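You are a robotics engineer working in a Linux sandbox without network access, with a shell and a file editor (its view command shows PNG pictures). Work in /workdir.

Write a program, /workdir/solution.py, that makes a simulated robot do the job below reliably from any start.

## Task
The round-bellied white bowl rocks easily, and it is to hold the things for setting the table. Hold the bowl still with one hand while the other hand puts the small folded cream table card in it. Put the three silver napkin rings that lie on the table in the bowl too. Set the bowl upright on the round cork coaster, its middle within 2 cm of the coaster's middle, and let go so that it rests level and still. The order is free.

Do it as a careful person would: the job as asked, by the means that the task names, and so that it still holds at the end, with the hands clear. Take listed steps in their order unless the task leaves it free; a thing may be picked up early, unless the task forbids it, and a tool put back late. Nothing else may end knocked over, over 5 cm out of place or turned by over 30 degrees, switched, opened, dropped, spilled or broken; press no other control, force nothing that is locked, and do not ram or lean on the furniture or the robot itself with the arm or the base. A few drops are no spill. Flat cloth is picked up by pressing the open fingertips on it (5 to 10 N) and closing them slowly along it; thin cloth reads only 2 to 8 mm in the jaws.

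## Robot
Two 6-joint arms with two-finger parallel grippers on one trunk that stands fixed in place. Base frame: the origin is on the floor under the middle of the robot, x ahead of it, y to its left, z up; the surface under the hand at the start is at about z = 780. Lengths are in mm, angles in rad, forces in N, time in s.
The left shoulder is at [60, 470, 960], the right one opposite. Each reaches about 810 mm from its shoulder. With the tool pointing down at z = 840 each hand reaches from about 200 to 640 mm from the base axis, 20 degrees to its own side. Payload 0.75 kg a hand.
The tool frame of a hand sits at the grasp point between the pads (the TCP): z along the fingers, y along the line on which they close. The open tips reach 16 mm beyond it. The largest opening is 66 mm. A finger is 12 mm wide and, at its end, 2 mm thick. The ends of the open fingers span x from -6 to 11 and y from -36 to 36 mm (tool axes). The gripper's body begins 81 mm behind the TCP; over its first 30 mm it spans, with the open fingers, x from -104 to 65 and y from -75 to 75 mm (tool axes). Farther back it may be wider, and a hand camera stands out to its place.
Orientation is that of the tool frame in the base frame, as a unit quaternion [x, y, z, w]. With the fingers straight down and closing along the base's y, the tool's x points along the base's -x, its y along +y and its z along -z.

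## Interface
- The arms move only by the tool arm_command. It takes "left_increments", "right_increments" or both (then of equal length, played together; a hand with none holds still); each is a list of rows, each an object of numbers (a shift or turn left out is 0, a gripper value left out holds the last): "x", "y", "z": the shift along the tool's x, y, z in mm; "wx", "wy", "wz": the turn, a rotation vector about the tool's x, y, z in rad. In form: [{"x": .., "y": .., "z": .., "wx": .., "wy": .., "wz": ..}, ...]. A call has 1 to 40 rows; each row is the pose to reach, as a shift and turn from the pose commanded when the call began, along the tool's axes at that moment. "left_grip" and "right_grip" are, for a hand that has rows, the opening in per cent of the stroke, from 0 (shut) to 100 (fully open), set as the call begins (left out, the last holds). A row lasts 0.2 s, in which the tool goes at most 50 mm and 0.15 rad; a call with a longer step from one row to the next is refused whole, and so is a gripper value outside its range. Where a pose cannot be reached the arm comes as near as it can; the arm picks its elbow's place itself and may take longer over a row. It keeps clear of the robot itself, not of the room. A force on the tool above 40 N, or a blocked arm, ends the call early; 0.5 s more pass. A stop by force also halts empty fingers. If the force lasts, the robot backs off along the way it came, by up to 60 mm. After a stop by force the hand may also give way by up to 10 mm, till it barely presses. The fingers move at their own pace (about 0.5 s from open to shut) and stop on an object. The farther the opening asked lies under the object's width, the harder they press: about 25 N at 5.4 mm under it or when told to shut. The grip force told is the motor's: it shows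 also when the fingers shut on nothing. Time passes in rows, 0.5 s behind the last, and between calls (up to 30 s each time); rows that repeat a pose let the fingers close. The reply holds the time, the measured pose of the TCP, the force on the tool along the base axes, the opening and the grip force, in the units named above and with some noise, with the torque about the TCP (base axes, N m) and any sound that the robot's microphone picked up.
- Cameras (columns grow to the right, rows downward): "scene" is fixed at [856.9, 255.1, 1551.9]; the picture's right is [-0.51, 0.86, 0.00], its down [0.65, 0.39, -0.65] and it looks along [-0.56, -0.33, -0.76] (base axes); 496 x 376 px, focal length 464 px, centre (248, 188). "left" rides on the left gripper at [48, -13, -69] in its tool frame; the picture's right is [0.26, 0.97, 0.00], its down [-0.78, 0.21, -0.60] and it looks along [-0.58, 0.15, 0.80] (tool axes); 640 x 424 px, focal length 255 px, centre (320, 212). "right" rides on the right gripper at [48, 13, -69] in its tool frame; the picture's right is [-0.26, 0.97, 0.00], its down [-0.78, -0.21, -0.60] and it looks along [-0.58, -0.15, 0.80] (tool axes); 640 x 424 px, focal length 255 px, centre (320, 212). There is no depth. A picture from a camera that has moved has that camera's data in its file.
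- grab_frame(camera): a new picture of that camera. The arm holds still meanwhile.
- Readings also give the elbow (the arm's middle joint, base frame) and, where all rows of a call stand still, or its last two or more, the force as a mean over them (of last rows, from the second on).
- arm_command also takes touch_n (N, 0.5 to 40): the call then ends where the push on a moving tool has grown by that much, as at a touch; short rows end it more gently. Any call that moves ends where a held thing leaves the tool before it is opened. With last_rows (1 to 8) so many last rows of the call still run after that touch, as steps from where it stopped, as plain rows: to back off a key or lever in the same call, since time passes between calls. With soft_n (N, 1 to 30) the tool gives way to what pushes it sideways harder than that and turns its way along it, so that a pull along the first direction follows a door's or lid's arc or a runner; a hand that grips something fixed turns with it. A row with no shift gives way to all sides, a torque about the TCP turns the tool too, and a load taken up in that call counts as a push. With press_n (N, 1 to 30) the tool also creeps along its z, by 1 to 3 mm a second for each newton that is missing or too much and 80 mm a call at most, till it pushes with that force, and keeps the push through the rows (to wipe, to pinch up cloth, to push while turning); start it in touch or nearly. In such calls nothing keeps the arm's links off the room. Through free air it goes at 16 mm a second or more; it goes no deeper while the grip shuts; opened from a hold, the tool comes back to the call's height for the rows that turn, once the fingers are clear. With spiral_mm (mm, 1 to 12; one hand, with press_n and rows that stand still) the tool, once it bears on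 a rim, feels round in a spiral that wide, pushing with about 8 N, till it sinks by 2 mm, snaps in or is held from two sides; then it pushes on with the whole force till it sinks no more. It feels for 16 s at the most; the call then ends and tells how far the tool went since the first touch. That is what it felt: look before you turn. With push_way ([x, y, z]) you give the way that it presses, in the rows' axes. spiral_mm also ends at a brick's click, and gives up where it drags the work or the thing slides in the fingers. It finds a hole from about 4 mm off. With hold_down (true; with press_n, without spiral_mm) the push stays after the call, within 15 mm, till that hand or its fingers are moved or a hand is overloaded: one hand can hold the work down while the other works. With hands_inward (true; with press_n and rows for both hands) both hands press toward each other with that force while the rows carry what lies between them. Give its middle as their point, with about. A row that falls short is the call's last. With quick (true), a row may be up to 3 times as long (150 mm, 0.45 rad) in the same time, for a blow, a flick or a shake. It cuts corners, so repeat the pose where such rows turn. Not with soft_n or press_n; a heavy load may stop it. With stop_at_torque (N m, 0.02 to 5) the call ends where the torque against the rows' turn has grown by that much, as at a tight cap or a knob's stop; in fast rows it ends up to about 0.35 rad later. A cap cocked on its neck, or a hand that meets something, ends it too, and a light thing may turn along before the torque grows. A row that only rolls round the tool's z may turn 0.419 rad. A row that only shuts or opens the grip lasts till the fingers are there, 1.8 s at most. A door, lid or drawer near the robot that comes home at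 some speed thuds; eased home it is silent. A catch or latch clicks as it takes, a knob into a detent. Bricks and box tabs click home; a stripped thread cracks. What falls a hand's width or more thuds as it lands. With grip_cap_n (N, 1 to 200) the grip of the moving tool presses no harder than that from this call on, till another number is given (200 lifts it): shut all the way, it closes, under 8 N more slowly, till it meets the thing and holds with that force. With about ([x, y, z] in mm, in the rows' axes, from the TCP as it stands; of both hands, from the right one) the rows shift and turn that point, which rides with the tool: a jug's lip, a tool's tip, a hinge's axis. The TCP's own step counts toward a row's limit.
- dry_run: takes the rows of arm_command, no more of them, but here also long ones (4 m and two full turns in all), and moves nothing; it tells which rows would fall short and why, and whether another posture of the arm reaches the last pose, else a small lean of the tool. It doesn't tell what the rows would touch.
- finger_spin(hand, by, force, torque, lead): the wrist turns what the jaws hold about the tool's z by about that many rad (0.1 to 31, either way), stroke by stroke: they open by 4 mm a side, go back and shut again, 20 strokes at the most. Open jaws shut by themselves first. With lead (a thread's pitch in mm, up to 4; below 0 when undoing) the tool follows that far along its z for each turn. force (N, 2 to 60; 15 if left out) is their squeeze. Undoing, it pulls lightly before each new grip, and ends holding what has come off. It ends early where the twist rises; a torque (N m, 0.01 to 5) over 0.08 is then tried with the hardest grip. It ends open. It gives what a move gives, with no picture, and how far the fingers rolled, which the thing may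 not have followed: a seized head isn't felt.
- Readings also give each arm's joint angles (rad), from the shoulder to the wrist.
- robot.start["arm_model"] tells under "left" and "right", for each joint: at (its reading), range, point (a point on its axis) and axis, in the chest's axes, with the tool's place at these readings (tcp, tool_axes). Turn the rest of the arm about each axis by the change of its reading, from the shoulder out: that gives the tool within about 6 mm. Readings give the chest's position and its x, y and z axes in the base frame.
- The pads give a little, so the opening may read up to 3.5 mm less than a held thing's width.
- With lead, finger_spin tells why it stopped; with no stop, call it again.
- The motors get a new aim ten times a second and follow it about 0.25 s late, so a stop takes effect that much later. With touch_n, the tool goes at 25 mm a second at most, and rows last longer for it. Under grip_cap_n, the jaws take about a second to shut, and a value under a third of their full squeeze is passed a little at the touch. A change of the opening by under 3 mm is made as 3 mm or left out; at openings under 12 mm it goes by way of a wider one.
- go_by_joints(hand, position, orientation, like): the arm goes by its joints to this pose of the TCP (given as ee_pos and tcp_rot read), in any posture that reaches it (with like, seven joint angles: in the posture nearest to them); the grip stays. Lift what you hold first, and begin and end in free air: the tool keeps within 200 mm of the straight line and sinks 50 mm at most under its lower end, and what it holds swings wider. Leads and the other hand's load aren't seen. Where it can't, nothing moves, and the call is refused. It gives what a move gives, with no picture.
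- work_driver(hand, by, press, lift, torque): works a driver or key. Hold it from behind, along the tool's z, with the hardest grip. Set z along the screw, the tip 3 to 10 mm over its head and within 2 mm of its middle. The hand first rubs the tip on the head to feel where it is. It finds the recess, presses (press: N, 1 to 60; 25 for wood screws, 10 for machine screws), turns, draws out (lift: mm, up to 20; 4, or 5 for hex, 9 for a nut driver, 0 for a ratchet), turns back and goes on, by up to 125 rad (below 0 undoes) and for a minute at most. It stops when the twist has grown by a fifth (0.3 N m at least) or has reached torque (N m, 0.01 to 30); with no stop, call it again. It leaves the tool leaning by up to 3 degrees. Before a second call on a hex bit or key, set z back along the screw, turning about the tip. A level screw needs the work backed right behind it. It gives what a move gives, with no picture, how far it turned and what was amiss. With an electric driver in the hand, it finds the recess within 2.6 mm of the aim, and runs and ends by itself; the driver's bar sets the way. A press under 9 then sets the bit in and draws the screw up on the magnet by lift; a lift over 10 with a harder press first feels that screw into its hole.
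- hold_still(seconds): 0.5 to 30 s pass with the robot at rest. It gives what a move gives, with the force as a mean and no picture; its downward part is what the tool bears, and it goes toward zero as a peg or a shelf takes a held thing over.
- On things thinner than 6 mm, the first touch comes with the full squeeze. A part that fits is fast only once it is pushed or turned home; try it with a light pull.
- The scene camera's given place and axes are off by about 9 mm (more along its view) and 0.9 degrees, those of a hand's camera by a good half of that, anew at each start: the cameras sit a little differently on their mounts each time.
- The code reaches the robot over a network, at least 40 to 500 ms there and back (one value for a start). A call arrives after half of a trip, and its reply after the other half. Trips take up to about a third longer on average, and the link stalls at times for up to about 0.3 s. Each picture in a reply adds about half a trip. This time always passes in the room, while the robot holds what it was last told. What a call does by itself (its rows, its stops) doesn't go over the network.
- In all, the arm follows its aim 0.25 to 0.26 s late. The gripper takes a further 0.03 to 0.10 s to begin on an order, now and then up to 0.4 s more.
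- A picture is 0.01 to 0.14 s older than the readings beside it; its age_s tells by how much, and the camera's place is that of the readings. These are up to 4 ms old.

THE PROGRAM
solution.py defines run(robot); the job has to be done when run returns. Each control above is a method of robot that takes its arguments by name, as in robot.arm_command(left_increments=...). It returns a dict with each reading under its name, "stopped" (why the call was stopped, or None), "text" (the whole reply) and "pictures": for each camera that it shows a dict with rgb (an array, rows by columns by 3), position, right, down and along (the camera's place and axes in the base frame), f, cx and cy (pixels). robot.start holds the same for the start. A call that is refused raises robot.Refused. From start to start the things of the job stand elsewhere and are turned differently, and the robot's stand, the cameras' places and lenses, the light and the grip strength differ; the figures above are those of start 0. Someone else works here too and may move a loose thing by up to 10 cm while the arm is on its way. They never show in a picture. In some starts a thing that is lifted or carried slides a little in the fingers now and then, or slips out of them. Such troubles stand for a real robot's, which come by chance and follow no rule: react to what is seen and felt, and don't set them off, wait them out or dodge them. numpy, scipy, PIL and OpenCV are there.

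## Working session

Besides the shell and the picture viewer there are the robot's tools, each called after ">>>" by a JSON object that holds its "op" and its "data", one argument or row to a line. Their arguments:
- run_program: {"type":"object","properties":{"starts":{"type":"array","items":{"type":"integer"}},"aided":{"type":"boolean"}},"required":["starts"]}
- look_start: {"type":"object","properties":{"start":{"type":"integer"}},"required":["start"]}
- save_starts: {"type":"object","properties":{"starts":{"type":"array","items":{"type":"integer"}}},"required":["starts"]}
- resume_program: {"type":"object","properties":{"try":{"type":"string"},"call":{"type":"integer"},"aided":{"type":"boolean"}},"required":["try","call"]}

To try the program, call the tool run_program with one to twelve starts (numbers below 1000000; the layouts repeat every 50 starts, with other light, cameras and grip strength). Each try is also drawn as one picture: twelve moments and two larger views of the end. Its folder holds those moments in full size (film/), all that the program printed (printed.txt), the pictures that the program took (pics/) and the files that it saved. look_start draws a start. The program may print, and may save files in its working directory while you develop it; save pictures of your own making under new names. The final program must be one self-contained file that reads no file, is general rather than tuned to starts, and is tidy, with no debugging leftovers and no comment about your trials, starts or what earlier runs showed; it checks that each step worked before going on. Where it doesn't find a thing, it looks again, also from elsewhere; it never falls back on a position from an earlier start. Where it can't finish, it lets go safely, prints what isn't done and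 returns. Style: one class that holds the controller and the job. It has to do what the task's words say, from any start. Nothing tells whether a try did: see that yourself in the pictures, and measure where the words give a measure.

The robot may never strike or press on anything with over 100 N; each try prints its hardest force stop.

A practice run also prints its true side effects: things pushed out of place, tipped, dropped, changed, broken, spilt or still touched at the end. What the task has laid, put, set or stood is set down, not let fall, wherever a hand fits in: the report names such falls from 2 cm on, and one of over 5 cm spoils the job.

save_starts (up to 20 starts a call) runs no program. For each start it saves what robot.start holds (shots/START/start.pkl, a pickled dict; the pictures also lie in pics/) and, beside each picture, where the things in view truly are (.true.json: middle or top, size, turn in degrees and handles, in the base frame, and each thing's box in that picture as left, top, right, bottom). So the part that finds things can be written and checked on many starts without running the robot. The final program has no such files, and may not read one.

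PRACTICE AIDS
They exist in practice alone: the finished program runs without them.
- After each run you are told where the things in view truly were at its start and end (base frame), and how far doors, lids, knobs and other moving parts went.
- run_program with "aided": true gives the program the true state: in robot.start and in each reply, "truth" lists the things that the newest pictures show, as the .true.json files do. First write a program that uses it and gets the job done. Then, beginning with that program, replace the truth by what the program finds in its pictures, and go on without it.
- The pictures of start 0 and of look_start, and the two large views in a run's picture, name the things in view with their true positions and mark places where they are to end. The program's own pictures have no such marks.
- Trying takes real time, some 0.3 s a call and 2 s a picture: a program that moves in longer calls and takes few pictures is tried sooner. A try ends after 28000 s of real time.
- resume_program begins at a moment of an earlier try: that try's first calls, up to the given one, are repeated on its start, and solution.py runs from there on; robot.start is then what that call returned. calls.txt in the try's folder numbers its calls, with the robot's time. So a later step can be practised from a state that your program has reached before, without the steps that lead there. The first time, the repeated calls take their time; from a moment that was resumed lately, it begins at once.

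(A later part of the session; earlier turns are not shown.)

```bash
cd /workdir && cat sol/a_head.py sol/b_shapes.py
```

```text
"""Fill the white bowl with three napkin rings and the table card, and set it on the coaster.

Lengths are in mm and angles in rad. The scene camera tells roughly where things are; each grasp
and set-down is aimed by fitting the thing's outline in the picture of the hand that does it.
"""
from itertools import product
from types import SimpleNamespace

import cv2
import numpy as np
from scipy.spatial.transform import Rotation

UP = np.array([0.0, 0.0, 1.0])
DEG = np.pi / 180
TABLE = 780.0
SHOULDER = {"left": np.array([60.0, 470.0, 960.0]), "right": np.array([60.0, -470.0, 960.0])}
ARM, WRIST = 606.0, 200.0  # from the shoulder to the wrist's centre when stretched, and on to the TCP
PAD_X, TIP_Z = 2.5, 16.0  # middle of the pads and end of the fingers, in the tool frame

# A thing's place is the middle of its foot.
RING_RADIUS, RING_HEIGHT = 23.0, 28.0
CARD_LENGTH, CARD_WIDTH, CARD_HEIGHT = 90.0, 46.0, 55.0
LEAVES = np.array([[0, 1, 2, 3], [0, 1, 4, 5]])  # of the card, as indices of its corners
BOWL_RADIUS, BOWL_HEIGHT = 75.0, 68.0
BOWL_PROFILE = (32, 0), (57, 20), (68, 40), (75, 68)  # radius and height
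COASTER_RADIUS, COASTER_HEIGHT = 50.0, 6.0
PLATFORM_EDGE, PLATFORM_TOP = 195.0, 855.0  # the robot's stand
DECOR_EDGE, DECOR_TOP = 640.0, 990.0  # tall things stand along the back of the table
OPEN_TABLE = np.array([390.0, 260.0, TABLE])  # where a thing can be gripped whichever way it is turned
TABLE_CORNERS = (205.0, -580.0), (700.0, 480.0)  # where things are looked for

NEAR_REACH, EASY_REACH, FULL_REACH = 330.0, 560.0, 588.0  # of the wrist, from the shoulder
ROLL_LIMIT = 2.4
LEAST_BEND, MOST_BEND = 0.29, 2.1  # of the wrist, which can't pass through straight
SAG = 16.0  # how far a hand may hang under its command
RESTING = 20.0  # an upward force (N) that is more than the joints' friction
MOVED_BY = 100.0  # how far someone else may have moved a thing
NUDGE = 70.0  # how far a thing is pushed at a time
CENTRED = 13.0  # how far off the coaster's middle the bowl may seem to be
MOST_STEPS, MOST_SETBACKS = 45, 8

# Per kind of thing: the grip's opening on the way in and to let go (per cent), what it reads when
# it holds (mm), and the lift for carrying.
HANDLING = {
    "ring": SimpleNamespace(wide=100, loose=80, holding=(36, 50), lift=35),
    "lying ring": SimpleNamespace(wide=100, loose=95, holding=(23, 57), lift=35),
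    "card": SimpleNamespace(wide=70, loose=55, holding=(9, 34), lift=35),
    "lying card": SimpleNamespace(wide=58, loose=35, holding=(-2, 28), lift=35),
    "bowl": SimpleNamespace(wide=55, loose=42, holding=(1.8, 17), lift=42),
}
LIP_OPENING, LIP_SLIDE = 5.0, 20.0  # a grip that reads less has only the bowl's lip, so much farther out
# The least quality of a fit: in a search, and at the very place where the thing is expected.
CONVINCING = {"ring": 0.56, "card": 0.52, "bowl": 0.5, "coaster": 0.5}
PLAUSIBLE = {"ring": 0.45, "card": 0.38, "bowl": 0.3, "coaster": 0.45}
CLEAR_RIM = 0.62  # for the bowl, when nothing hides its rim
STANDING, LYING, ON_END = range(3)  # how a thing rests
DOUBTS = {"ring": (0, 0.3), "card": (0, 0.05, 0.2)}  # how much better it must fit in each of these stances
# One ring stands on the bowl's floor; two lean on the opposite wall, which leaves a hollow for the
# card. Bearing from the held side of the bowl, the ring's middle, its inward lean and the slack in that.
RING_SLOTS = (SimpleNamespace(side=-90 * DEG, radius=11, height=25, lean=0.0, slack=19 * DEG),
              SimpleNamespace(side=40 * DEG, radius=35, height=45, lean=22 * DEG, slack=12 * DEG),
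              SimpleNamespace(side=136 * DEG, radius=35, height=45, lean=22 * DEG, slack=12 * DEG))
# The card's way in under the holding hand, from the bowl's foot: towards that hand, across and up.
# The arm sags as it swings across and rises as it reaches out; the step down between keeps the card low.
CARD_LOOKS = (-120, 135, 132), (-86, 104, 126), (-55, 5, 128)
CARD_ENTRY = (-55, 5, 128), (-53, 3, 113), (-32, -12, 105), (-10, -12, 95)
CARD_REST = (0, -12, 76)


# ---------------------------------------------------------------- geometry

def turn(vector):
    return Rotation.from_rotvec(vector).as_matrix()


def turn_of(matrix):
    return Rotation.from_matrix(matrix).as_rotvec()


def heading(angle):
    return np.stack([np.cos(angle), np.sin(angle), 0.0 * angle], -1)


def bearing(vector):
    return np.arctan2(vector[..., 1], vector[..., 0])


def wrap(angle):
    return (angle + np.pi) % (2 * np.pi) - np.pi


def apart(a, b):
    """Distance between places as seen from above."""
    return np.linalg.norm((np.asarray(a) - b)[..., :2], axis=-1)


def on_table(place):
    return np.array([place[0], place[1], TABLE])


def leaning(towards, angle):
    """The turn that leans an upright thing by angle towards a bearing."""
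    return turn(angle * np.cross(UP, heading(towards)))


def pointing_down(yaw):
    """Tool axes with the fingers down; the hand's camera looks ahead along yaw."""
    return turn(np.multiply.outer(yaw, UP)) @ np.diag([-1.0, 1.0, -1.0])


def lean_and_yaw(axes):
    """Split tool axes into a level turn and the yaw of pointing_down."""
    across = np.cross(-UP, axes[..., 2])
    lean = across / np.sinc(np.arccos(np.clip(-axes[..., 2:, 2], -1, 1)) / np.pi)
    return lean, bearing(-(turn(-lean) @ axes)[..., 0])


def pitched(angle):
    """The turn, in its own axes, that points a tool further ahead."""
    return turn(np.multiply.outer(angle, [0.0, -1.0, 0.0]))


def pose(place, axes):
    """A place and axes as a 4 x 4 matrix, or a stack of them."""
    place, axes = np.asarray(place, float), np.asarray(axes, float)
    matrix = np.zeros(np.broadcast_shapes(place.shape[:-1], axes.shape[:-2]) + (4, 4))
    matrix[..., :3, 3], matrix[..., :3, :3], matrix[..., 3, 3] = place, axes, 1
    return matrix


def shifted(frame, by):
    return pose(frame[..., :3, 3] + by, frame[..., :3, :3])


def backed(frame, by):
    """A tool pose drawn back along the fingers."""
    return shifted(frame, -by * frame[..., :3, 2])


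def carried(frame, points):
    """Points given in a frame, or in each of a stack of frames, as seen from outside."""
    return np.asarray(points) @ np.swapaxes(frame[..., :3, :3], -1, -2) + frame[..., None, :3, 3]


def grid(xs, ys, zs):
    return np.stack(np.meshgrid(xs, ys, zs, indexing="ij"), -1).reshape(-1, 3).astype(float)


def patch(centre, reach, step, heights=(0,)):
    """Places on a grid round centre."""
    span = np.arange(-(reach // step), reach // step + 1) * step
    offsets = grid(span, span, heights)
    return centre + offsets[apart(offsets, 0) <= reach]


def circle(radius, height, count=72):
    """Points and tangents of a level circle."""
    angles = np.arange(count) * 2 * np.pi / count
    cos, sin, zero = np.cos(angles), np.sin(angles), np.zeros(count)
    return np.c_[radius * cos, radius * sin, zero + height], np.c_[-sin, cos, zero]


# ---------------------------------------------------------------- shapes

def make_thing(kind, place, yaw=0.0, stance=STANDING):
    """A thing on the table. It is sure once a hand's camera has seen it, and may lie once it can have toppled."""
    return SimpleNamespace(kind=kind, place=np.array(place, float), axes=turn(yaw * UP), stance=stance,
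                           may_lie=kind == "card", sure=False)


def card_corners(stance):
    """The two ends of the fold, then the free corners of each leaf; unless on end, the fold runs along x."""
    x, y = CARD_LENGTH / 2, CARD_WIDTH / 2
    corners = np.array([[-x, 0, CARD_HEIGHT], [x, 0, CARD_HEIGHT],
                        [x, y, 0], [-x, y, 0], [x, -y, 0], [-x, -y, 0]])
    toppled = {STANDING: [0, 0, 0], LYING: [np.pi / 2 + np.arctan2(y, CARD_HEIGHT), 0, 0], ON_END: [0, np.pi / 2, 0]}
    corners = corners @ turn(toppled[stance]).T
    return corners - corners.min(0) - np.ptp(corners, axis=0) * [0.5, 0.5, 0]


def body(thing):
    """Points on a thing's surface, in its own frame."""
    if thing.kind == "card":
        corners = card_corners(thing.stance)
        return np.vstack([corners * [share, 1, 1] for share in (1, 0.5, 0)])
    profile = {"bowl": BOWL_PROFILE, "coaster": ((COASTER_RADIUS, 0), (COASTER_RADIUS, COASTER_HEIGHT)),
               "ring": ((RING_RADIUS, 0), (RING_RADIUS, 2 * RING_RADIUS if thing.stance == LYING else RING_HEIGHT))}
    return np.vstack([circle(radius, height, 16)[0] for radius, height in profile[thing.kind]])


def gap(thing, points):
    """How far points are from the box or cylinder round a thing."""
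    local, shape = (points - thing.place) @ thing.axes, body(thing)
    if thing.kind == "card":
        beyond = abs(local) - abs(shape).max(0)
    else:
        beyond = np.stack([apart(local, 0) - apart(shape, 0).max(), local[..., 2] - shape[:, 2].max()], -1)
    return np.linalg.norm(np.maximum(beyond, 0), axis=-1)


def finger_points(opening, side):
    """Corners of a finger's cross-sections from its tip to the rail, in the tool frame."""
    return np.array([[x, side * (opening / 2 + y), TIP_Z - d] for d in (0, 15, 30, 45, 60, 86)
                     for x in (8.3 + 0.21 * d, -1.4 - 0.35 * d) for y in (0.07 * d, min(2.2 + 0.42 * d, 30))])


def hand_points(opening):
    """Points on a hand's surface, in the tool frame."""
    rail = grid([-33, 0, 33], np.arange(-75, 76, 25), [-70, -100])
    camera = grid([45, 66], [-32, 0, 32], [-62, -82])
    motor = grid([-104, -77, -50], [-22, 22], [-92, -140])
    wrist = grid([-35, 35], [-40, 40], [-160, -230])
    return np.vstack([finger_points(opening, -1), finger_points(opening, 1), rail, camera, motor, wrist])


def finger_outline(opening):
    """The edges of both fingertips as the hand's camera sees them, in the tool frame."""
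    points, tangents = [], []
    for side in (-1, 1):
        y = side * (opening / 2 + 0.1)
        for start, way, steps, sense in (
                ([8.34, y + 2.2 * side, 15.84], [0.208, 0.419 * side, -1], range(3, 31, 3), side),
                ([8.34, y, 15.84], [-1, 0, 0], (3, 5, 7), -side),
                ([-1.41, y, 15.84], [-0.349, 0.094 * side, -1], range(3, 31, 3), -side)):
            points += [start + step * np.array(way) for step in steps]
            tangents += [sense * np.array(way)] * len(steps)
    return np.array(points), np.array(tangents)


def moved(thing, place=None, axes=None):
    """A copy of a thing with another place or turn."""
    return SimpleNamespace(kind=thing.kind, stance=thing.stance, place=thing.place if place is None else place,
                           axes=thing.axes if axes is None else axes)


def handling(thing):
    return HANDLING["lying " * (thing.stance == LYING) + thing.kind]


def frame_of(thing):
    return pose(thing.place, thing.axes)


def grips(thing):
    """The tool poses in which a thing can be taken, in its own frame, and what speaks against each."""
    if thing.kind == "bowl":
        sides = np.arange(-180, 180, 10) * DEG
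        axes = pointing_down(sides + np.pi / 2) @ turn([-14 * DEG, 0, 0])
        rim = (BOWL_RADIUS - 2) * heading(sides) + (BOWL_HEIGHT - 1) * UP
        return pose(rim - axes @ [PAD_X, 0, TIP_Z - 26], axes), np.zeros(len(sides))
    if thing.stance == ON_END:  # it has to be tipped over first
        return pose([CARD_LENGTH * UP], pointing_down(0.0)), np.array([np.inf])
    if thing.kind == "card" and thing.stance == LYING:  # by the faces of the leaf that stands up
        yaw, steeper, pitch = grid([0, 180], range(5, 21, 5), (0, 10, 20, 30, 40)).T * DEG
        fold, edge = card_corners(LYING)[[0, 3]] * [0, 1, 1]
        axes = turn(np.outer(steeper - 45 * DEG, [1, 0, 0])) @ pointing_down(yaw) @ pitched(pitch)
        dislike = (steeper + 0.05 * yaw + abs(pitch - 20 * DEG)) / DEG
        return pose(0.15 * fold + 0.85 * edge - 20 * heading(yaw), axes), dislike
    if thing.kind == "card":  # squarely across the fold, or the wedge slips out
        yaws = np.array([0, np.pi])
        return pose((CARD_HEIGHT - 12) * UP - 20 * heading(yaws), pointing_down(yaws) @ pitched(20 * DEG)), 0 * yaws
    yaw, pitch, side = grid(range(0, 360, 15), range(0, 46, 5), (-8, 0, 8)).T * DEG
    axes = pointing_down(yaw) @ turn(np.c_[side, -pitch, 0 * yaw])
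    return pose(21 * UP - axes @ [PAD_X, 0, TIP_Z - 7], axes), (0.2 * pitch + abs(side)) / DEG
```

```bash
cd /workdir && sed -n 1,420p sol/d_job.py
```

```text
# ---------------------------------------------------------------- the robot and the job

class BowlFiller:
    """Runs both arms and does the job. A step that doesn't work out raises RuntimeError."""

    def __init__(self, robot):
        self.robot, self.reading = robot, robot.start
        self.left, self.right = self.hands = [
            SimpleNamespace(name=name, shoulder=shoulder, aim=self.read(name), lean=np.zeros(3), rise=0.0,
                            mount=(np.zeros(3), np.eye(3)), load=None, grasp=None, width=0.0, view=None)
            for name, shoulder in SHOULDER.items()]
        self.bowl = self.coaster = self.card = self.station = self.scene = None
        self.loose = []  # rings and card that are not in the bowl yet
        self.lost = []  # those that are nowhere to be seen
        self.slots = list(RING_SLOTS)  # those still free
        self.placed = self.finished = False  # the bowl was set on the coaster, and seen to stand there
        self.setbacks = 0  # mishaps since the last step that worked
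        self.random = np.random.default_rng(0)

    # ------------------------------------------------------------ moving

    def read(self, name):
        return pose(self.reading[name + "_ee_pos"], Rotation.from_quat(self.reading[name + "_tcp_rot"]).as_matrix())

    def opening(self, hand):
        return self.reading[hand.name + "_opening"]

    def where(self, hand):
        """The hand's pose: its reading, put right by the lean and height that its camera has shown."""
        read = self.read(hand.name)
        return pose(read[:3, 3] + hand.rise * UP, turn(hand.lean) @ read[:3, :3])

    def roll(self, hand, frames):
        """How far tool poses are turned from the arm's own plane."""
        return wrap(lean_and_yaw(frames[..., :3, :3])[1] - bearing(frames[..., :3, 3] - hand.shoulder))

    def stretch(self, hand, frames):
        return np.linalg.norm(backed(frames, WRIST)[..., :3, 3] - hand.shoulder, axis=-1)

    def bend(self, hand, frames):
        """The angle by which the fingers point below the forearm."""
        wrist = backed(frames, WRIST)[..., :3, 3] - hand.shoulder
        forearm = (np.arctan2(wrist[..., 2], apart(wrist, 0))
                   - np.arccos(np.minimum(self.stretch(hand, frames) / ARM, 1)))
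        fingers = frames[..., :3, 2]
        return wrap(forearm - np.arctan2(fingers[..., 2], (fingers * heading(bearing(wrist))).sum(-1)))

    def way(self, hand, start, end, step=35.0, angle=0.1):
        """Poses from start to end that don't wind up the wrist."""
        ends = np.array([start, end])
        leans = lean_and_yaw(ends[:, :3, :3])[0]
        yaws = bearing(ends[:, :3, 3] - hand.shoulder) + self.roll(hand, ends)
        swing = np.hypot(np.linalg.norm(leans[1] - leans[0]), yaws[1] - yaws[0])
        count = int(max(np.linalg.norm(end[:3, 3] - start[:3, 3]) / step, swing / angle)) + 1
        places, leans, yaws = (np.linspace(a, b, count + 1)[1:] for a, b in (ends[:, :3, 3], leans, yaws))
        return pose(places, turn(leans) @ pointing_down(yaws))

    def command(self, hand, frames, grip=None, **options):
        """Send a hand through poses, given as its readings are, and check that all went well."""
        if grip is not None:
            options[hand.name + "_grip"] = grip
        for first in range(0, len(frames), 40):
            part = frames[first:first + 40]
            options[hand.name + "_increments"] = [
                dict(zip(("x", "y", "z", "wx", "wy", "wz"), map(float, (*step[:3, 3], *turn_of(step[:3, :3])))))
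                for step in np.linalg.inv(hand.aim) @ part]
            self.reading = self.robot.arm_command(**options)
            hand.aim = part[-1]
            trouble = self.reading["stopped"] or ("out of reach" if "out of reach" in self.reading["text"] else None)
            if trouble:
                hand.aim = self.read(hand.name)
            for each in self.hands:
                if each.load is not None:
                    self.check_load(each, each is hand and "left the tool" in str(trouble))
            if trouble:
                raise RuntimeError(f"the {hand.name} hand stopped: {trouble}")

    def check_load(self, hand, gone):
        """Notice a load that has left the fingers, or a bowl that has slid until they hold only its lip."""
        thing, gone = hand.load, gone or not self.holds(hand)
        slid = thing is self.bowl and self.opening(hand) < LIP_OPENING <= hand.width
        hand.width = self.opening(hand)
        if gone or slid:
            below = self.where(hand) @ np.linalg.inv(hand.grasp)
            thing.place, thing.axes, thing.sure = on_table(below[:3, 3]), turn(bearing(below[:3, 0]) * UP), False
            thing.may_lie = thing is not self.bowl
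            hand.load, hand.grasp = None if gone else thing, backed(hand.grasp, LIP_SLIDE)
            if gone and not self.loose:  # the full bowl has dropped, and the card on top may have jumped out
                self.loose = [self.card]
                self.card.place, self.card.sure = thing.place, False
            raise RuntimeError(f"the {thing.kind} {'slipped out of' if gone else 'slid in'} the {hand.name} hand")

    def move(self, hand, goal, step=35.0, corrections=0, grip=None):
        """Go straight to a pose, or through a stack of them. Each correction adds what the soft arm trails by."""
        goals = pose(goal[..., :3, 3] - hand.rise * UP, turn(-hand.lean) @ goal[..., :3, :3]).reshape(-1, 4, 4)
        pace = (min(step, 25), 0.08) if hand.load is not None else (step, 0.11)
        for attempt in range(max(corrections, 1)):
            aims, read = goals[-1:] if attempt else goals, self.read(hand.name)
            resting = self.reading[hand.name + "_contact_force"][2] > RESTING
            if attempt and (resting or np.linalg.norm(read[:3, 3] - goals[-1, :3, 3]) < 2.5):
                break
            if corrections:
                trail = np.clip(hand.aim[:3, 3] - read[:3, 3], -25, 25)
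                aims = pose(aims[:, :3, 3] + trail, hand.aim[:3, :3] @ read[:3, :3].T @ aims[:, :3, :3])
            wrists = backed(aims, WRIST)[:, :3, 3] - hand.shoulder
            aims = shifted(aims, wrists * np.minimum((ARM - 9) / self.stretch(hand, aims) - 1, 0)[:, None])
            legs = [self.way(hand, start, end, *pace) for start, end in zip([hand.aim, *aims], aims)]
            self.command(hand, np.concatenate([*legs, aims[-1:]]), grip)

    def set_grip(self, hand, grip, force=200):
        """Open or shut the fingers, and stand still until they are there."""
        self.command(hand, np.array([hand.aim] * 5), grip, grip_cap_n=force)

    def holds(self, hand):
        low, high = handling(hand.load).holding
        return low < self.opening(hand) < high

    # ------------------------------------------------------------ planning

    def obstacles(self, but=()):
        return [thing for thing in (self.bowl, self.coaster, *self.loose) if not any(thing is other for other in but)]

    def room(self, hand, frames, opening, but=()):
        """The clearance of a hand and its load in each of the poses."""
        shape = hand_points(opening)
        points = carried(frames, shape)
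        x, y, z = np.moveaxis(points, -1, 0)
        back = max([DECOR_EDGE] + [thing.place[0] + 45 for thing in self.loose])
        gaps = [z[:, shape[:, 2] < -20] - TABLE, np.maximum(x - PLATFORM_EDGE, z - PLATFORM_TOP),
                np.maximum(back - x, z - DECOR_TOP)]
        if hand.load is not None:
            points = np.hstack([points, carried(frames @ np.linalg.inv(hand.grasp), body(hand.load))])
        gaps += [gap(thing, points) for thing in self.obstacles([*but, hand.load])]
        return np.hstack(gaps).min(1)

    def strain(self, hand, frames, opening, but=()):
        """What speaks against each of the poses and the way into it; infinite where it can't be done."""
        stretch, roll = self.stretch(hand, frames), abs(self.roll(hand, frames))
        able = ((stretch < FULL_REACH) & (roll < ROLL_LIMIT) & (self.bend(hand, frames) > LEAST_BEND)
                & (self.bend(hand, backed(frames, 115)) < MOST_BEND))
        strain = np.full(len(frames), np.inf)
        if able.any():
            room = np.min([self.room(hand, backed(frames[able], by), opening, but) for by in (0, 35, 75)], 0)
            strain[able] = np.where(room > 2, 2.0 * np.maximum(25 - room, 0), np.inf)
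        strain += self.random.uniform(0, 6 * self.setbacks, len(frames))  # after a mishap, try another way
        return strain + 0.6 * np.maximum(stretch - EASY_REACH, 0) + 0.08 * roll / DEG

    def within_reach(self, hand, target, anchor, axes):
        """The pose that puts anchor (tool frame) on target, leaning no more than the reach demands."""
        outward = bearing(target - hand.shoulder)
        for angle in np.arange(0, 50, 2) * DEG:
            leant = leaning(outward, -angle) @ axes
            frame = pose(target - leant @ anchor, leant)
            if self.stretch(hand, frame) < EASY_REACH + 5:
                break
        return frame

    def at_height(self, hand, frame, height):
        """A pose lifted to a height, and drawn in as far as the reach demands."""
        frame = shifted(frame, (height - frame[2, 3]) * UP)
        inward = -heading(bearing(frame[:3, 3] - hand.shoulder))
        return shifted(frame, max(self.stretch(hand, frame) - FULL_REACH + 8, 0) * inward)

    def travel(self, hand, goal, grip=None):
        """Go up, across at the lowest clear height, and down to a pose."""
        start = self.where(hand)
        needed = 10 if hand.load is not None else 25
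        lowest = min(start[2, 3], goal[2, 3])
        for height in np.arange(lowest, 1060, 15):
            high = [self.at_height(hand, frame, max(height, frame[2, 3])) for frame in (start, goal)]
            frames = shifted(self.way(hand, *high, 15.0), -SAG * UP)
            if self.room(hand, frames, self.opening(hand) if grip is None else 66).min() > needed:
                break
        if high[0][2, 3] > start[2, 3] + 3:
            self.move(hand, high[0])
        self.move(hand, high[1], grip=grip)
        if high[1][2, 3] > goal[2, 3] + 3:
            self.move(hand, goal)

    def park(self, hand):
        place = np.array([290, 0.9 * hand.shoulder[1], 1000])
        if np.linalg.norm(self.where(hand)[:3, 3] - place) > 40:
            self.travel(hand, pose(place, pointing_down(bearing(place - hand.shoulder))))

    def make_way_for(self, hand):
        for other in self.hands:
            if other is not hand and other.load is None:
                self.park(other)

    # ------------------------------------------------------------ looking

    def picture(self, camera):
        return self.robot.grab_frame(camera=camera)["pictures"][camera]

    def calibrate(self, hand):
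        """Find how the camera really sits on the hand from where it sees the fingertips."""
        view, tool = make_view(self.picture(hand.name)), self.read(hand.name)
        outline = [part @ tool[:3, :3].T for part in finger_outline(self.opening(hand))]
        places = patch(tool[:3, 3], 14, 1, np.arange(-16, 17, 2))
        best = places[rate(view, outline, finger_edge, places).argmax()]
        fit = refine(view, outline, finger_edge, best, best, [6, 6, 6, 0.008, 0.008, 0.008])
        if fit.quality < 0.7:
            return False
        shift = tool[:3, 3] + fit.turn.T @ (view.place - fit.place) - view.place
        hand.mount = view.axes.T @ shift, view.axes.T @ fit.turn.T @ view.axes
        return True

    def hand_view(self, hand):
        """A picture from a hand, with its fingers and its load blanked out."""
        view, tool = make_view(self.picture(hand.name)), self.where(hand)
        view.place, view.axes = view.place + view.axes @ hand.mount[0] + hand.rise * UP, view.axes @ hand.mount[1]
        self.tilt_view(view, tool[:3, 3], hand.lean)
        for side in (-1, 1):
            mask(view, carried(tool, finger_points(self.opening(hand), side)))
        view.table = table_colour(view)
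        if hand.load is not None:
            for part in card_corners(hand.load.stance)[LEAVES] if hand.load is self.card else [body(hand.load)]:
                mask(view, carried(tool @ np.linalg.inv(hand.grasp), part), 4)
        hand.view = view
        return view

    @staticmethod
    def tilt_view(view, pivot, lean):
        view.place, view.axes = pivot + turn(lean) @ (view.place - pivot), turn(lean) @ view.axes

    def adopt(self, hand, view, thing, fit):
        """Take over a fit. Things stand level on the table, so any tilt or height in it is the hand's."""
        lean, tcp = np.cross(fit.axes[:, 2], UP), self.where(hand)[:3, 3]
        place = tcp + turn(lean) @ (fit.place - tcp)
        rise = thing.place[2] - place[2]
        self.tilt_view(view, tcp, lean)
        view.place = view.place + rise * UP
        hand.lean, hand.rise = hand.lean + lean, hand.rise + rise
        if thing is self.bowl and apart(thing.place, self.coaster.place) < COASTER_RADIUS:  # one covers the other
            self.coaster.place = on_table(self.coaster.place + place - thing.place)
        thing.place, thing.axes = place + rise * UP, turn(bearing(fit.axes[:, 0]) * UP)

    def spot(self, view, thing, reach, spin, least, guess=None):
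        """A convincing fit of a thing near its place, not on top of another thing, or None."""
        others = [other for other in self.obstacles([thing, self.coaster, self.left.load]) if other.sure]

        def allowed(places):
            inside = (places[:, :2] > TABLE_CORNERS[0]) & (places[:, :2] < TABLE_CORNERS[1])
            free = [gap(other, places) > 10 for other in others if thing.kind != "coaster"]
            return np.all([inside.all(1), *free], 0)

        fit = seek(view, guess or thing, reach, spin, allowed)
        bar = (PLAUSIBLE if thing.sure and reach <= 40 else CONVINCING)[thing.kind]
        return fit if fit and fit.quality > bar and fit.seen > least and allowed(fit.place[None])[0] else None

    def sight(self, hand, thing, reach):
        """Look whether a thing is within reach of where it should be, and note its exact place."""
        view = self.hand_view(hand)
        spin = 10 * DEG * (thing.kind == "card")
        fit = self.spot(view, thing, reach, spin, 0.4 if thing.kind in ("ring", "card") else 0.18)
        clear = thing is self.bowl and hand.load is None and (self.card.sure or not self.loose)
        if fit is None or (clear and fit.quality < CLEAR_RIM):
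            return False
        self.adopt(hand, view, thing, fit)
        return True

    def check(self, hand, thing, reach):
        """Sight a thing, or give up the step."""
        if not self.sight(hand, thing, reach):
            thing.sure = False
            raise RuntimeError(f"the {thing.kind} is not where it was")

    def scene_places(self, kind, count):
        """Where the scene camera shows things of a kind, the likeliest first, with their scores."""
        view = self.scene
        (x0, y0), (x1, y1) = TABLE_CORNERS
        step = 2.5 if kind == "ring" else 4
        places = grid(np.arange(x0, x1, step), np.arange(y0, y1, step), [TABLE])
        if kind in ("ring", "card"):
            places = places[apart(places, self.bowl.place) > BOWL_RADIUS + 15]
        if kind == "card":
            places = places[paper_near(view, places)]
            if not len(places):
                return []
            outlines = [card_outline(view, np.array([380, 80, TABLE]), card_corners(STANDING) @ turn(yaw * UP).T, 5)
                        for yaw in np.arange(0, 180, 10) * DEG]
            scores = np.max([rate(view, outline, card_edge, places) for outline in outlines], 0)
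        else:
            outline, edge = {"bowl": (circle(BOWL_RADIUS, BOWL_HEIGHT - 2, 48), bowl_edge),
                             "coaster": (circle(COASTER_RADIUS, COASTER_HEIGHT, 36), coaster_edge),
                             "ring": (circle(RING_RADIUS - 1.5, RING_HEIGHT, 20), far_ring_edge)}[kind]
            scores = rate(view, outline, edge, places)
        return [(places[i], scores[i]) for i in peaks(places, scores, count, 36 if kind == "ring" else 70)]

    def scene_view(self, picture=None):
        """Take over a picture of the scene camera, or a new one with the arms out of the way."""
        if picture is None:
            for hand in self.hands:
                self.park(hand)
            picture = self.picture("scene")
        self.scene = make_view(picture)
        self.scene.table = table_colour(self.scene)

    def hand_for(self, place):
        return min(self.hands, key=lambda hand: apart(place, hand.shoulder))

    def look_round(self, thing, place, twist=0.0):
        """Search for a thing from above a place; other things in view are noted too."""
        hand = {"bowl": self.right, "coaster": self.right, "card": self.left}.get(thing.kind, self.hand_for(place))
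        if apart(place, hand.shoulder) > 720 or hand.load is not None:
            hand = self.hand_for(place)
        self.make_way_for(hand)
        axes = pointing_down(bearing(place - hand.shoulder) + twist)
        self.travel(hand, self.within_reach(hand, place + 25 * UP, [-40, 0, 185], axes), grip=100)
        view, fits = self.hand_view(hand), []
        if thing.kind in ("ring", "card") and self.bowl.sure:  # what is in the bowl doesn't count
            mask(view, carried(frame_of(self.bowl), body(self.bowl)))
        for stance, doubt in enumerate(DOUBTS[thing.kind] if thing.may_lie else [0]):
            spin = (np.pi / 2 if stance == STANDING else np.pi) * (thing.kind == "card")
            guess = make_thing(thing.kind, place, bearing(thing.axes[:, 0]), stance)
            near = thing.kind == "ring" and self.spot(view, thing, 50, spin, 0.5, guess)  # rings look alike
            fit = near or self.spot(view, thing, 135, spin, 0.5, guess)
            if fit is not None:
                fits.append((fit.quality - doubt, stance, fit))
        if not fits:
            return False
        _, thing.stance, fit = max(fits, key=lambda entry: entry[0])
        self.adopt(hand, view, thing, fit)
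        thing.sure = True
        for other in self.obstacles():
            if not other.sure and apart(other.place, place) < 200:
                fit = self.spot(view, other, 45, np.pi / 2 * (other.kind == "card"), 0.85)
                if fit is not None:
                    self.adopt(hand, view, other, fit)
                    other.sure = True
        return True

    def find(self, thing):
        """Look for a thing at its last place, then where the scene camera suggests, then all over."""
        last = thing.place
        if self.look_round(thing, last) or self.look_round(thing, last, 70 * DEG):
            return True
        self.scene_view()
        known = [other for other in self.obstacles([thing]) if other.sure]
        hints = [place for place, _ in self.scene_places(thing.kind, 5)
                 if all(apart(place, other.place) > 50 for other in known)]
        sweep = grid([320, 500], np.arange(-420, 421, 168), [TABLE])
        sweep = sweep[np.argsort(apart(sweep, last))]
        return any(self.look_round(thing, place) for place in [*hints[:3], *sweep])

    def survey(self):
        """Find everything roughly in the scene camera's first picture."""
        self.scene_view(self.robot.start["pictures"]["scene"])

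        def things(kind, count):  # the search for one that doesn't show begins in the middle of the table
            places = [place for place, _ in self.scene_places(kind, count)]
            places += [on_table(np.mean(TABLE_CORNERS, 0))] * (count - len(places))
            return [make_thing(kind, place) for place in places]

        (self.bowl,) = things("bowl", 1)
        (self.coaster,), (self.card,) = things("coaster", 1), things("card", 1)
        self.loose = things("ring", 3) + [self.card]

    # ------------------------------------------------------------ handling

    def ring_drop(self, hand, grasp):
        """The best free slot for a ring in this grasp: the slot, the tool's axes and the lean that is amiss."""
        pitch, options = np.arcsin(-grasp[2, 0]), []
        for slot in self.slots[:1] if len(self.slots) == len(RING_SLOTS) else self.slots:
            side = slot.side + bearing(self.bowl.axes[:, 0])
            inward = abs(wrap(side - bearing(self.bowl.place - hand.shoulder))) > 80 * DEG
            wanted = pitch - slot.lean if inward else pitch + slot.lean
            used = np.clip(wanted, 0, slot.lean)
            options.append((slot, pointing_down(side + np.pi * inward) @ pitched(used), abs(wanted - used)))
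        return min(options, key=lambda option: option[2])

    def best_grip(self, thing, shift=0.0):
        """The hand, the pose in the thing's frame and the strain of the easiest way to take a thing."""
        frames, dislike = grips(thing)
        poses = shifted(frame_of(thing) @ frames, shift)
        if thing is self.bowl and len(self.slots) < len(RING_SLOTS):  # keep away from the leaning rings
            sides = bearing(frames[:, :3, 3]) / DEG
            dislike = np.where((sides < 5) & (sides > -155), abs(sides), np.inf)
        options = []
        for hand in {"bowl": [self.right], "card": [self.left]}.get(thing.kind, self.hands):
            costs = dislike + self.strain(hand, poses, handling(thing).wide * 0.66, [thing])
            for i in np.flatnonzero(np.isfinite(costs)) if thing.kind == "ring" else ():
                slot, _, amiss = self.ring_drop(hand, frames[i])
                costs[i] += 0.5 * min(amiss, slot.slack) / DEG + 25 * (amiss > slot.slack)
            options.append((hand, frames[costs.argmin()], costs.min()))
        return min(options, key=lambda option: option[2])

    def take(self, thing):
        """Close in on a thing, looking on the way, and grip it."""
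        hand, grasp, strain = self.best_grip(thing)
        if not np.isfinite(strain):
            thing.sure = False
            raise RuntimeError(f"no hand can get at the {thing.kind}")
        self.make_way_for(hand)
        self.travel(hand, backed(frame_of(thing) @ grasp, 115), grip=handling(thing).wide)
        self.move(hand, backed(frame_of(thing) @ grasp, 80))
        self.check(hand, thing, 35)
        self.move(hand, backed(frame_of(thing) @ grasp, 35), 15, 1)
        self.check(hand, thing, 15)
        self.move(hand, frame_of(thing) @ grasp, 10, 2)
        self.set_grip(hand, 0, 3 if thing.kind == "card" else 200)
        grasp = np.linalg.inv(frame_of(thing)) @ self.where(hand)
        if thing.kind != "bowl" and thing.stance == STANDING:  # the fingers have centred it
            grasp = shifted(grasp, -grasp[:3, 1] * (grasp[:3, 1] @ (grasp[:3, 3] - 25 * UP)))
        hand.load, hand.grasp, hand.width = thing, grasp, self.opening(hand)
        if not self.holds(hand):
            hand.load, thing.sure = None, False
            raise RuntimeError(f"the {hand.name} hand missed the {thing.kind}")
        return hand

    def lift(self, hand):
        self.move(hand, shifted(self.where(hand), handling(hand.load).lift * UP), 12)

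    def let_go(self, hand, retreat):
        thing, hand.load = hand.load, None
        self.set_grip(hand, handling(thing).loose)
        self.move(hand, shifted(self.where(hand), retreat), 15)
```

```bash
cd /workdir && sed -n 420,800p sol/d_job.py
```

```text
    def set_down(self, hand, frame):
        """Carry the load low to a frame on the table and rest it there, still holding."""
        thing, goal = hand.load, frame @ hand.grasp
        if apart(goal[:3, 3], self.where(hand)[:3, 3]) > 12:
            self.travel(hand, shifted(goal, handling(thing).lift * UP))
        self.move(hand, shifted(goal, 15 * UP), 10)
        self.move(hand, shifted(goal, -2 * UP), 6, 2)
        thing.place, thing.axes = frame[:3, 3], frame[:3, :3]

    def withdraw(self, hand):
        self.let_go(hand, -95 * self.where(hand)[:3, 2])

    def best_push(self, thing):
        """The hand, its first and last pose from the thing's place, and the cost of the most helpful push."""
        points, options = body(thing) @ thing.axes.T, []
        height = 65 if thing.stance == ON_END else 10  # high enough to tip it over, or too low for that
        for way in heading(np.arange(0, 360, 15) * DEG):
            end, back = thing.place + NUDGE * way, (points @ way).min()
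            gaps = [gap(other, end + points).min() for other in self.obstacles([thing])]
            hindrance = 2 * apart(end, OPEN_TABLE) + min(self.best_grip(thing, NUDGE * way)[2], 300)
            if min(gaps) < 5 or end[0] < max(PLATFORM_EDGE + 80, min(thing.place[0], PLATFORM_EDGE + 120)):
                hindrance = np.inf
            tips = thing.place + height * UP + np.outer([back - 32, back - 10 + NUDGE], way)
            for hand, axes in product(self.hands, pointing_down(bearing(way) + np.array([0, np.pi]))):
                frames = np.array([self.within_reach(hand, tip, [PAD_X, 0, TIP_Z], axes) for tip in tips])
                strain = self.strain(hand, frames[:1], 25)[0] + self.strain(hand, frames[1:], 25, [thing])[0]
                options.append((hand, shifted(frames, -thing.place), hindrance + strain))
        return min(options, key=lambda option: option[2])

    def nudge(self, thing):
        """Push a ring or the card that can't be gripped where it is a little way, with two fingertips."""
        hand, frames, cost = self.best_push(thing)
        thing.sure = np.isfinite(cost)
        if not thing.sure:
            raise RuntimeError(f"no hand can get at the {thing.kind}")
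        self.make_way_for(hand)
        self.travel(hand, backed(shifted(frames[1], thing.place), 115), grip=100)
        self.check(hand, thing, 35)
        first, last = shifted(frames, thing.place)
        stroke = (last - first)[:3, 3]
        thing.place, thing.sure, thing.may_lie = on_table(thing.place + 0.7 * stroke), False, True
        self.move(hand, backed(first, 100), grip=36)
        self.move(hand, backed(first, 20), 15)
        self.move(hand, first, 8, 1)
        self.move(hand, last, 8, 1)
        self.move(hand, shifted(self.where(hand), 12 * UP - 0.2 * stroke), 15)
        self.move(hand, backed(self.where(hand), 90), 15)

    # ------------------------------------------------------------ the job

    def in_the_way(self, thing, station):
        """Whether a thing hinders the bowl on its way to a station, or the hands at work there."""
        track = np.linspace(self.bowl.place, station, 12)
        if gap(thing, track).min() < BOWL_RADIUS + (22 if thing.kind == "ring" else 28):
            return True
        return thing.kind == "card" and (thing.place[1] < station[1] + 100 or apart(thing.place, station) < 135)

    def choose_station(self):
        """Where the bowl is filled: in easy reach of both hands, with the least to clear away."""
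        places = [place for place in [self.bowl.place, *grid(range(350, 401, 10), range(-70, 31, 10), [TABLE])]
                  if 530 < apart(place, self.left.shoulder) < 600 and 340 < place[0] < 405 and place[1] < 31]

        def effort(place):
            clearing = sum((2 if thing.kind == "card" else 1) * self.in_the_way(thing, place) for thing in self.loose)
            return (clearing + 10 * (apart(place, self.coaster.place) < 100) + (place is not self.bowl.place)
                    + apart(place, [360, -15, TABLE]) / 200)

        return min(places, key=effort)

    def taken_by_bowl(self, hand, frame):
        """Whether the bowl has been moved to where the load is to go. If it is that near, look from above."""
        points, goal = carried(frame, body(hand.load)), frame @ hand.grasp
        if gap(self.bowl, points).min() < MOVED_BY:
            look = shifted(goal, (BOWL_HEIGHT + 40) * UP - 60 * heading(lean_and_yaw(goal[:3, :3])[1]))
            self.move(hand, self.at_height(hand, self.where(hand), look[2, 3]))
            self.travel(hand, look)
            fit = self.spot(self.hand_view(hand), self.bowl, MOVED_BY + 20, 0.0, 0.15)
            if fit is not None and apart(fit.place, self.bowl.place) > 25:
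                self.bowl.place, self.bowl.sure = on_table(fit.place), False
        return gap(self.bowl, points).min() < 25

    def put_aside(self, hand):
        """Set a ring or the card down on the nearest free place in easy reach."""
        thing, here = hand.load, self.where(hand)[:3, 3]
        x, y, twist = grid(range(320, 561, 15), range(-260, 341, 15), (-60, 0, 60)).T
        places = np.c_[x, y, 0 * x + TABLE]
        yaws = bearing(places - hand.shoulder) - lean_and_yaw(hand.grasp[:3, :3])[1] + twist * DEG
        frames = pose(places, turn(np.outer(yaws, UP)))
        costs = (self.strain(hand, frames @ hand.grasp, 66) + 0.15 * apart(places, here) + 0.5 * abs(twist)
                 + np.maximum(apart(places, hand.shoulder) - 555, 0))
        for i in np.argsort(costs)[:np.isfinite(costs).sum()]:
            there = moved(thing, places[i], frames[i, :3, :3])
            near = [gap(other, carried(frames[i], body(thing))).min() for other in self.obstacles([thing])]
            if min(near) > 35 and not self.in_the_way(there, self.station):
                if thing.kind == "ring" and self.taken_by_bowl(hand, frames[i]):
                    return self.put_aside(hand)
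                self.set_down(hand, frames[i])
                return self.withdraw(hand)
        raise RuntimeError(f"there is no free place for the {thing.kind}")

    def clear_away(self, thing):
        """Move a ring or the card out of the way of the bowl and the hands."""
        hand = self.take(thing)
        self.lift(hand)
        self.put_aside(hand)

    def held_side(self, place):
        """Where the right hand holds the bowl at a station: about opposite the left hand's way in."""
        return bearing(place - self.left.shoulder) - 12 * DEG

    def bring_bowl(self, place):
        """Move the bowl to a place on the table."""
        hand = self.take(self.bowl)
        self.lift(hand)
        empty = len(self.slots) == len(RING_SLOTS)
        yaw = self.held_side(self.station) - empty * bearing(hand.grasp[:3, 3])
        self.set_down(hand, pose(place, turn(yaw * UP)))
        self.withdraw(hand)

    def work_free(self, thing):
        """Shift a thing that can't be gripped where it is. If the bowl leaves no room for that, it goes first."""
        _, (first, last), cost = self.best_push(thing)
        if not np.isfinite(cost + self.best_grip(thing, (last - first)[:3, 3])[2]):
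            places = patch(self.station, 120, 10)
            free = [gap(other, places) > BOWL_RADIUS + (-15 if other is self.coaster else 15)
                    for other in self.obstacles([self.bowl])]
            gaps = gap(thing, places) * np.all([places[:, 0] > PLATFORM_EDGE + 135, *free], 0)
            if gap(thing, self.bowl.place) < min(BOWL_RADIUS + 60, gaps.max() - 25):
                self.bring_bowl(places[gaps.argmax()])
        (self.clear_away if np.isfinite(self.best_grip(thing)[2]) else self.nudge)(thing)

    def slot_place(self, slot):
        return self.bowl.place + slot.radius * heading(slot.side + bearing(self.bowl.axes[:, 0])) + slot.height * UP

    def tick_off(self, thing, slot=None):
        """Strike a thing from the loose ones, and the slot that it fills from the free ones."""
        self.loose = [other for other in self.loose if other is not thing]
        if slot is not None:
            self.slots.remove(slot)

    def beside_bowl(self, hand, frame, middle):
        """A pose shifted to where the load's middle is over the open table and the bowl shows past it."""
        here, load = self.where(hand)[:3, 3], carried(frame, [middle])[0]
        sides = lean_and_yaw(frame[:3, :3])[1] + np.array([-115, -48, 48, 115]) * DEG
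        places = self.bowl.place - 120 * heading(sides)
        frames = shifted(frame, (places - load) * [1, 1, 0])
        costs = (self.strain(hand, frames, 46) + 0.2 * apart(places, here)
                 + np.maximum(PLATFORM_EDGE + 115 - places[:, 0], 0))
        return frames[costs.argmin()]

    def put_ring(self, ring):
        """Take a ring and lower it into a slot in the bowl, or first bring it nearer if it can't lean right."""
        hand = self.take(ring)
        self.lift(hand)
        slot, axes, amiss = self.ring_drop(hand, hand.grasp)
        if amiss > slot.slack + 3 * DEG:
            return self.put_aside(hand)
        outward = self.slot_place(slot) - self.bowl.place - slot.height * UP
        middle = carried(np.linalg.inv(hand.grasp), body(ring)).mean(0)
        axes = self.within_reach(hand, self.bowl.place + outward + 100 * UP, middle, axes)[:3, :3]

        def over_slot(heights):
            return pose(self.bowl.place + outward + np.multiply.outer(heights, UP) - axes @ middle, axes)

        self.travel(hand, self.beside_bowl(hand, over_slot(BOWL_HEIGHT + 50), middle))
        self.check(hand, self.bowl, 40)
        self.move(hand, over_slot([BOWL_HEIGHT + 50, slot.height + 28]), 18)
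        self.check(hand, self.bowl, 20)
        self.move(hand, over_slot(slot.height + 25 * amiss + 4 * (ring.stance == LYING)), 7, 2)
        ring.place, ring.sure = self.bowl.place, False
        self.let_go(hand, 115 * UP - 0.4 * outward)
        self.check(hand, self.bowl, 25)
        if not shows_ring(hand.view, self.slot_place(slot)):
            raise RuntimeError("the ring doesn't show in the bowl")
        self.tick_off(ring, slot)

    def put_card(self, card):
        """The right hand holds the bowl while the left one lays the card in, rolled onto its side."""
        self.take(self.bowl)
        hand = self.take(card)
        self.lift(hand)
        side = bearing(self.bowl.axes[:, 0])
        middle = carried(np.linalg.inv(hand.grasp), [body(card)[:, 2].max() / 2 * UP])[0]
        roll = (-50 if card.stance == LYING and hand.grasp[1, 1] < 0 else 50) * DEG  # the free leaf goes underneath
        axes = leaning(side + np.pi / 2, roll) @ pointing_down(side) @ pitched(20 * DEG)

        def at(points):
            return pose(self.bowl.place + np.array(points) @ turn(side * UP).T - axes @ middle, axes)

        self.travel(hand, at(CARD_LOOKS[0]))
        sightings = int(self.sight(hand, self.bowl, 40))
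        for look in CARD_LOOKS[1:]:
            if sightings < 2:
                self.move(hand, at(look), 12)
                sightings += self.sight(hand, self.bowl, 15 if sightings else 40)
        if not sightings:
            raise RuntimeError("the bowl can't be seen past the card")
        self.move(hand, at(CARD_ENTRY), 16)
        self.move(hand, at(CARD_REST), 10, 2)
        card.place, card.sure = self.bowl.place, False
        self.let_go(hand, -110 * axes[:, 2])
        self.set_grip(hand, 100)
        self.sight(hand, self.bowl, 25)
        if not shows_card(hand.view, self.bowl):
            raise RuntimeError("the card doesn't show in the bowl")
        self.tick_off(card)

    def slide_card_in(self, side):
        """Push a card that has slipped onto the rim towards the middle, with the bowl held still."""
        hand, axes = self.left, pointing_down(side + np.pi) @ pitched(30 * DEG)

        def at(radius, height):
            tip = self.bowl.place + radius * heading(side) + (BOWL_HEIGHT + height) * UP
            return pose(tip - axes @ [PAD_X, 0, TIP_Z], axes)

        self.card.place = self.bowl.place
        self.take(self.bowl)
        self.travel(hand, at(150, 70), grip=45)
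        self.check(hand, self.bowl, 40)
        self.move(hand, at(130, 9), 12, 2)
        self.move(hand, at(50, 9), 6)
        self.move(hand, at(90, 80), 12)

    def set_on_coaster(self):
        """Carry the bowl to the coaster, stopping beside it for a look, and let go."""
        self.park(self.left)
        hand = self.right if self.right.load is not None else self.take(self.bowl)
        self.lift(hand)
        sides = np.arange(-200, 0, 5) * DEG
        turns = turn(np.outer(sides - bearing(hand.grasp[:3, 3]), UP))

        def short_by(distance, height):
            return pose(self.coaster.place + (COASTER_HEIGHT + height) * UP - distance * heading(sides), turns)

        above = handling(self.bowl).lift
        costs = sum(self.strain(hand, frames @ hand.grasp, 30, [self.coaster])
                    for frames in (short_by(0, 0), short_by(55, above)))
        costs += 0.15 * abs(wrap(bearing(turns[..., 0]) - bearing(self.bowl.axes[:, 0]))) / DEG
        rim = carried(short_by(55, above), body(self.bowl))[..., 0]
        costs += np.maximum(rim.max(1) - DECOR_EDGE + 25, 0) + np.maximum(PLATFORM_EDGE + 25 - rim.min(1), 0)
        best = costs.argmin()
        if not np.isfinite(costs[best]):
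            raise RuntimeError("the bowl can't be brought over the coaster")
        for distance, reach in (55, 35), (38, 15):
            self.travel(hand, short_by(distance, above)[best] @ hand.grasp)
            self.check(hand, self.coaster, reach)
        self.set_down(hand, short_by(0, 0)[best])
        self.placed = True
        self.withdraw(hand)

    def inspect(self):
        """Look from the side, where the coaster shows, whether the bowl is on its middle; in doubt, twice."""
        hand, yaws = self.right, np.arange(-180, 180, 15) * DEG
        frames = pose(self.bowl.place + 140 * UP - 125 * heading(yaws), pointing_down(yaws) @ pitched(32 * DEG))
        costs = self.strain(hand, frames, 66) + 0.5 * np.maximum(NEAR_REACH - self.stretch(hand, frames), 0)
        offsets = []
        for i in peaks(frames[:, :3, 3], 1 / (1 + costs), 4, 70):
            self.travel(hand, frames[i], grip=100)
            if self.sight(hand, self.bowl, 40):
                place = coaster_under(hand.view, self.bowl)
                offsets += [] if place is None else [place - self.bowl.place]
                self.placed = self.coaster.sure = bool(offsets)
            if offsets and (apart(offsets[-1], 0) < CENTRED or len(offsets) == 2):
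                break
        if not offsets:
            self.bowl.sure = False
            raise RuntimeError("the bowl doesn't show on the coaster")
        self.coaster.place = on_table(self.bowl.place + np.mean(offsets, 0))
        return apart(self.coaster.place, self.bowl.place) < CENTRED

    def track_down(self, thing):
        """Find a thing whose place is in doubt. What was last near the bowl may be in it or under it."""
        near = apart(thing.place, self.bowl.place) < BOWL_RADIUS + (60 if thing is self.card else 20)
        if thing is self.coaster and near and not self.loose:
            self.bring_bowl(self.station)
        if thing.kind in ("bowl", "coaster"):
            if not self.find(thing):
                raise RuntimeError(f"the {thing.kind} is nowhere to be seen")
            return
        slots = self.slots if near and thing.kind == "ring" else [None]
        if near and self.look_round(self.bowl, self.bowl.place):
            view = self.right.view
            for slot in slots:
                if shows_ring(view, self.slot_place(slot)) if slot else shows_card(view, self.bowl):
                    return self.tick_off(thing, slot)
            offset = card_offset(view, self.bowl) if thing is self.card else None
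            if offset is not None:
                self.slide_card_in(bearing(offset))
                raise RuntimeError("the card had come to rest on the rim")
        if not self.find(thing):
            self.lost.append(thing)
            self.tick_off(thing, slots[0])

    def next_step(self):
        """Do what is due: bowl to the station, rings in, card in, bowl on the coaster."""
        for thing in self.obstacles():
            if not thing.sure:
                self.track_down(thing)
        if not self.loose:
            if not self.placed:
                self.set_on_coaster()
            self.placed = self.finished = self.inspect()
            return
        if self.station is None:
            self.station = self.choose_station()
        if len(self.slots) == len(RING_SLOTS):
            self.bowl.axes = turn(self.held_side(self.station) * UP)
        hindering = [thing for thing in self.loose if self.in_the_way(thing, self.station)]
        rings = [thing for thing in self.loose if thing.kind == "ring"]
        if apart(self.bowl.place, self.station) > 22:
            if not hindering:
                return self.bring_bowl(self.station)
            step, due = self.clear_away, hindering
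        elif rings:
            step, due = self.put_ring, [ring for ring in rings if ring.stance == STANDING] or rings
        else:
            step, due = self.clear_away if hindering else self.put_card, [self.card]
        strains = [self.best_grip(thing)[2] for thing in due]
        (step if np.isfinite(min(strains)) else self.work_free)(due[np.argmin(strains)])

    def free_hands(self):
        """After a mishap: get clear, and put what is still held back where it came from."""
        for hand in self.hands:
            here = self.where(hand)
            if hand.load is None and here[2, 3] < 930:
                self.set_grip(hand, max(self.opening(hand) / 0.66 - 1, 55))
                self.move(hand, backed(here, 95), 15)
            elif hand.load is not None:
                if hand.load is not self.bowl and apart(here[:3, 3], self.bowl.place) < BOWL_RADIUS:
                    self.move(hand, backed(here, 70), 15)
                home = frame_of(hand.load)
                near = self.coaster.sure and apart(self.bowl.place, self.coaster.place) < BOWL_RADIUS + 20
                if hand.load is self.bowl and near:
                    home[:3, 3] = self.coaster.place + COASTER_HEIGHT * UP  # on its edge the bowl would tip
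                    self.placed = not self.loose
                if here[2, 3] > (home @ hand.grasp)[2, 3] + 8:
                    self.set_down(hand, home)
                hand.load.sure = False
                self.withdraw(hand)

    def attempt(self, *steps):
        """Do some steps in turn, and keep count of the mishaps."""
        try:
            for step in steps:
                step()
            self.setbacks = 0
        except (RuntimeError, self.robot.Refused) as trouble:
            print(f"Mishap: {trouble}.")
            self.setbacks += 1

    def get_ready(self):
        self.survey()
        for hand in self.hands:
            if not self.calibrate(hand):
                self.park(hand)
                self.calibrate(hand)

    def get_clear(self):
        for hand in self.hands:
            self.park(hand)

    def run(self):
        """Do the job, trying again after mishaps; end with the hands clear and tell how it went."""
        self.attempt(self.get_ready)
        for _ in range(MOST_STEPS):
            if self.finished or self.setbacks >= MOST_SETBACKS:
                break
            self.attempt(*[self.free_hands] * bool(self.setbacks), self.next_step)
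        for _ in range(MOST_SETBACKS):
            self.attempt(*[self.free_hands] * (not self.finished), self.get_clear)
            if not self.setbacks:
                break
        undone = [f"a {thing.kind} is not in the bowl" for thing in self.loose]
        undone += [f"a {thing.kind} was lost from sight" for thing in self.lost]
        undone += ["the bowl was not seen on the middle of the coaster"] * (not self.finished)
        print(f"Not done: {'; '.join(undone)}." if undone else "Done: the filled bowl stands on the coaster.")


def run(robot):
    BowlFiller(robot).run()
```

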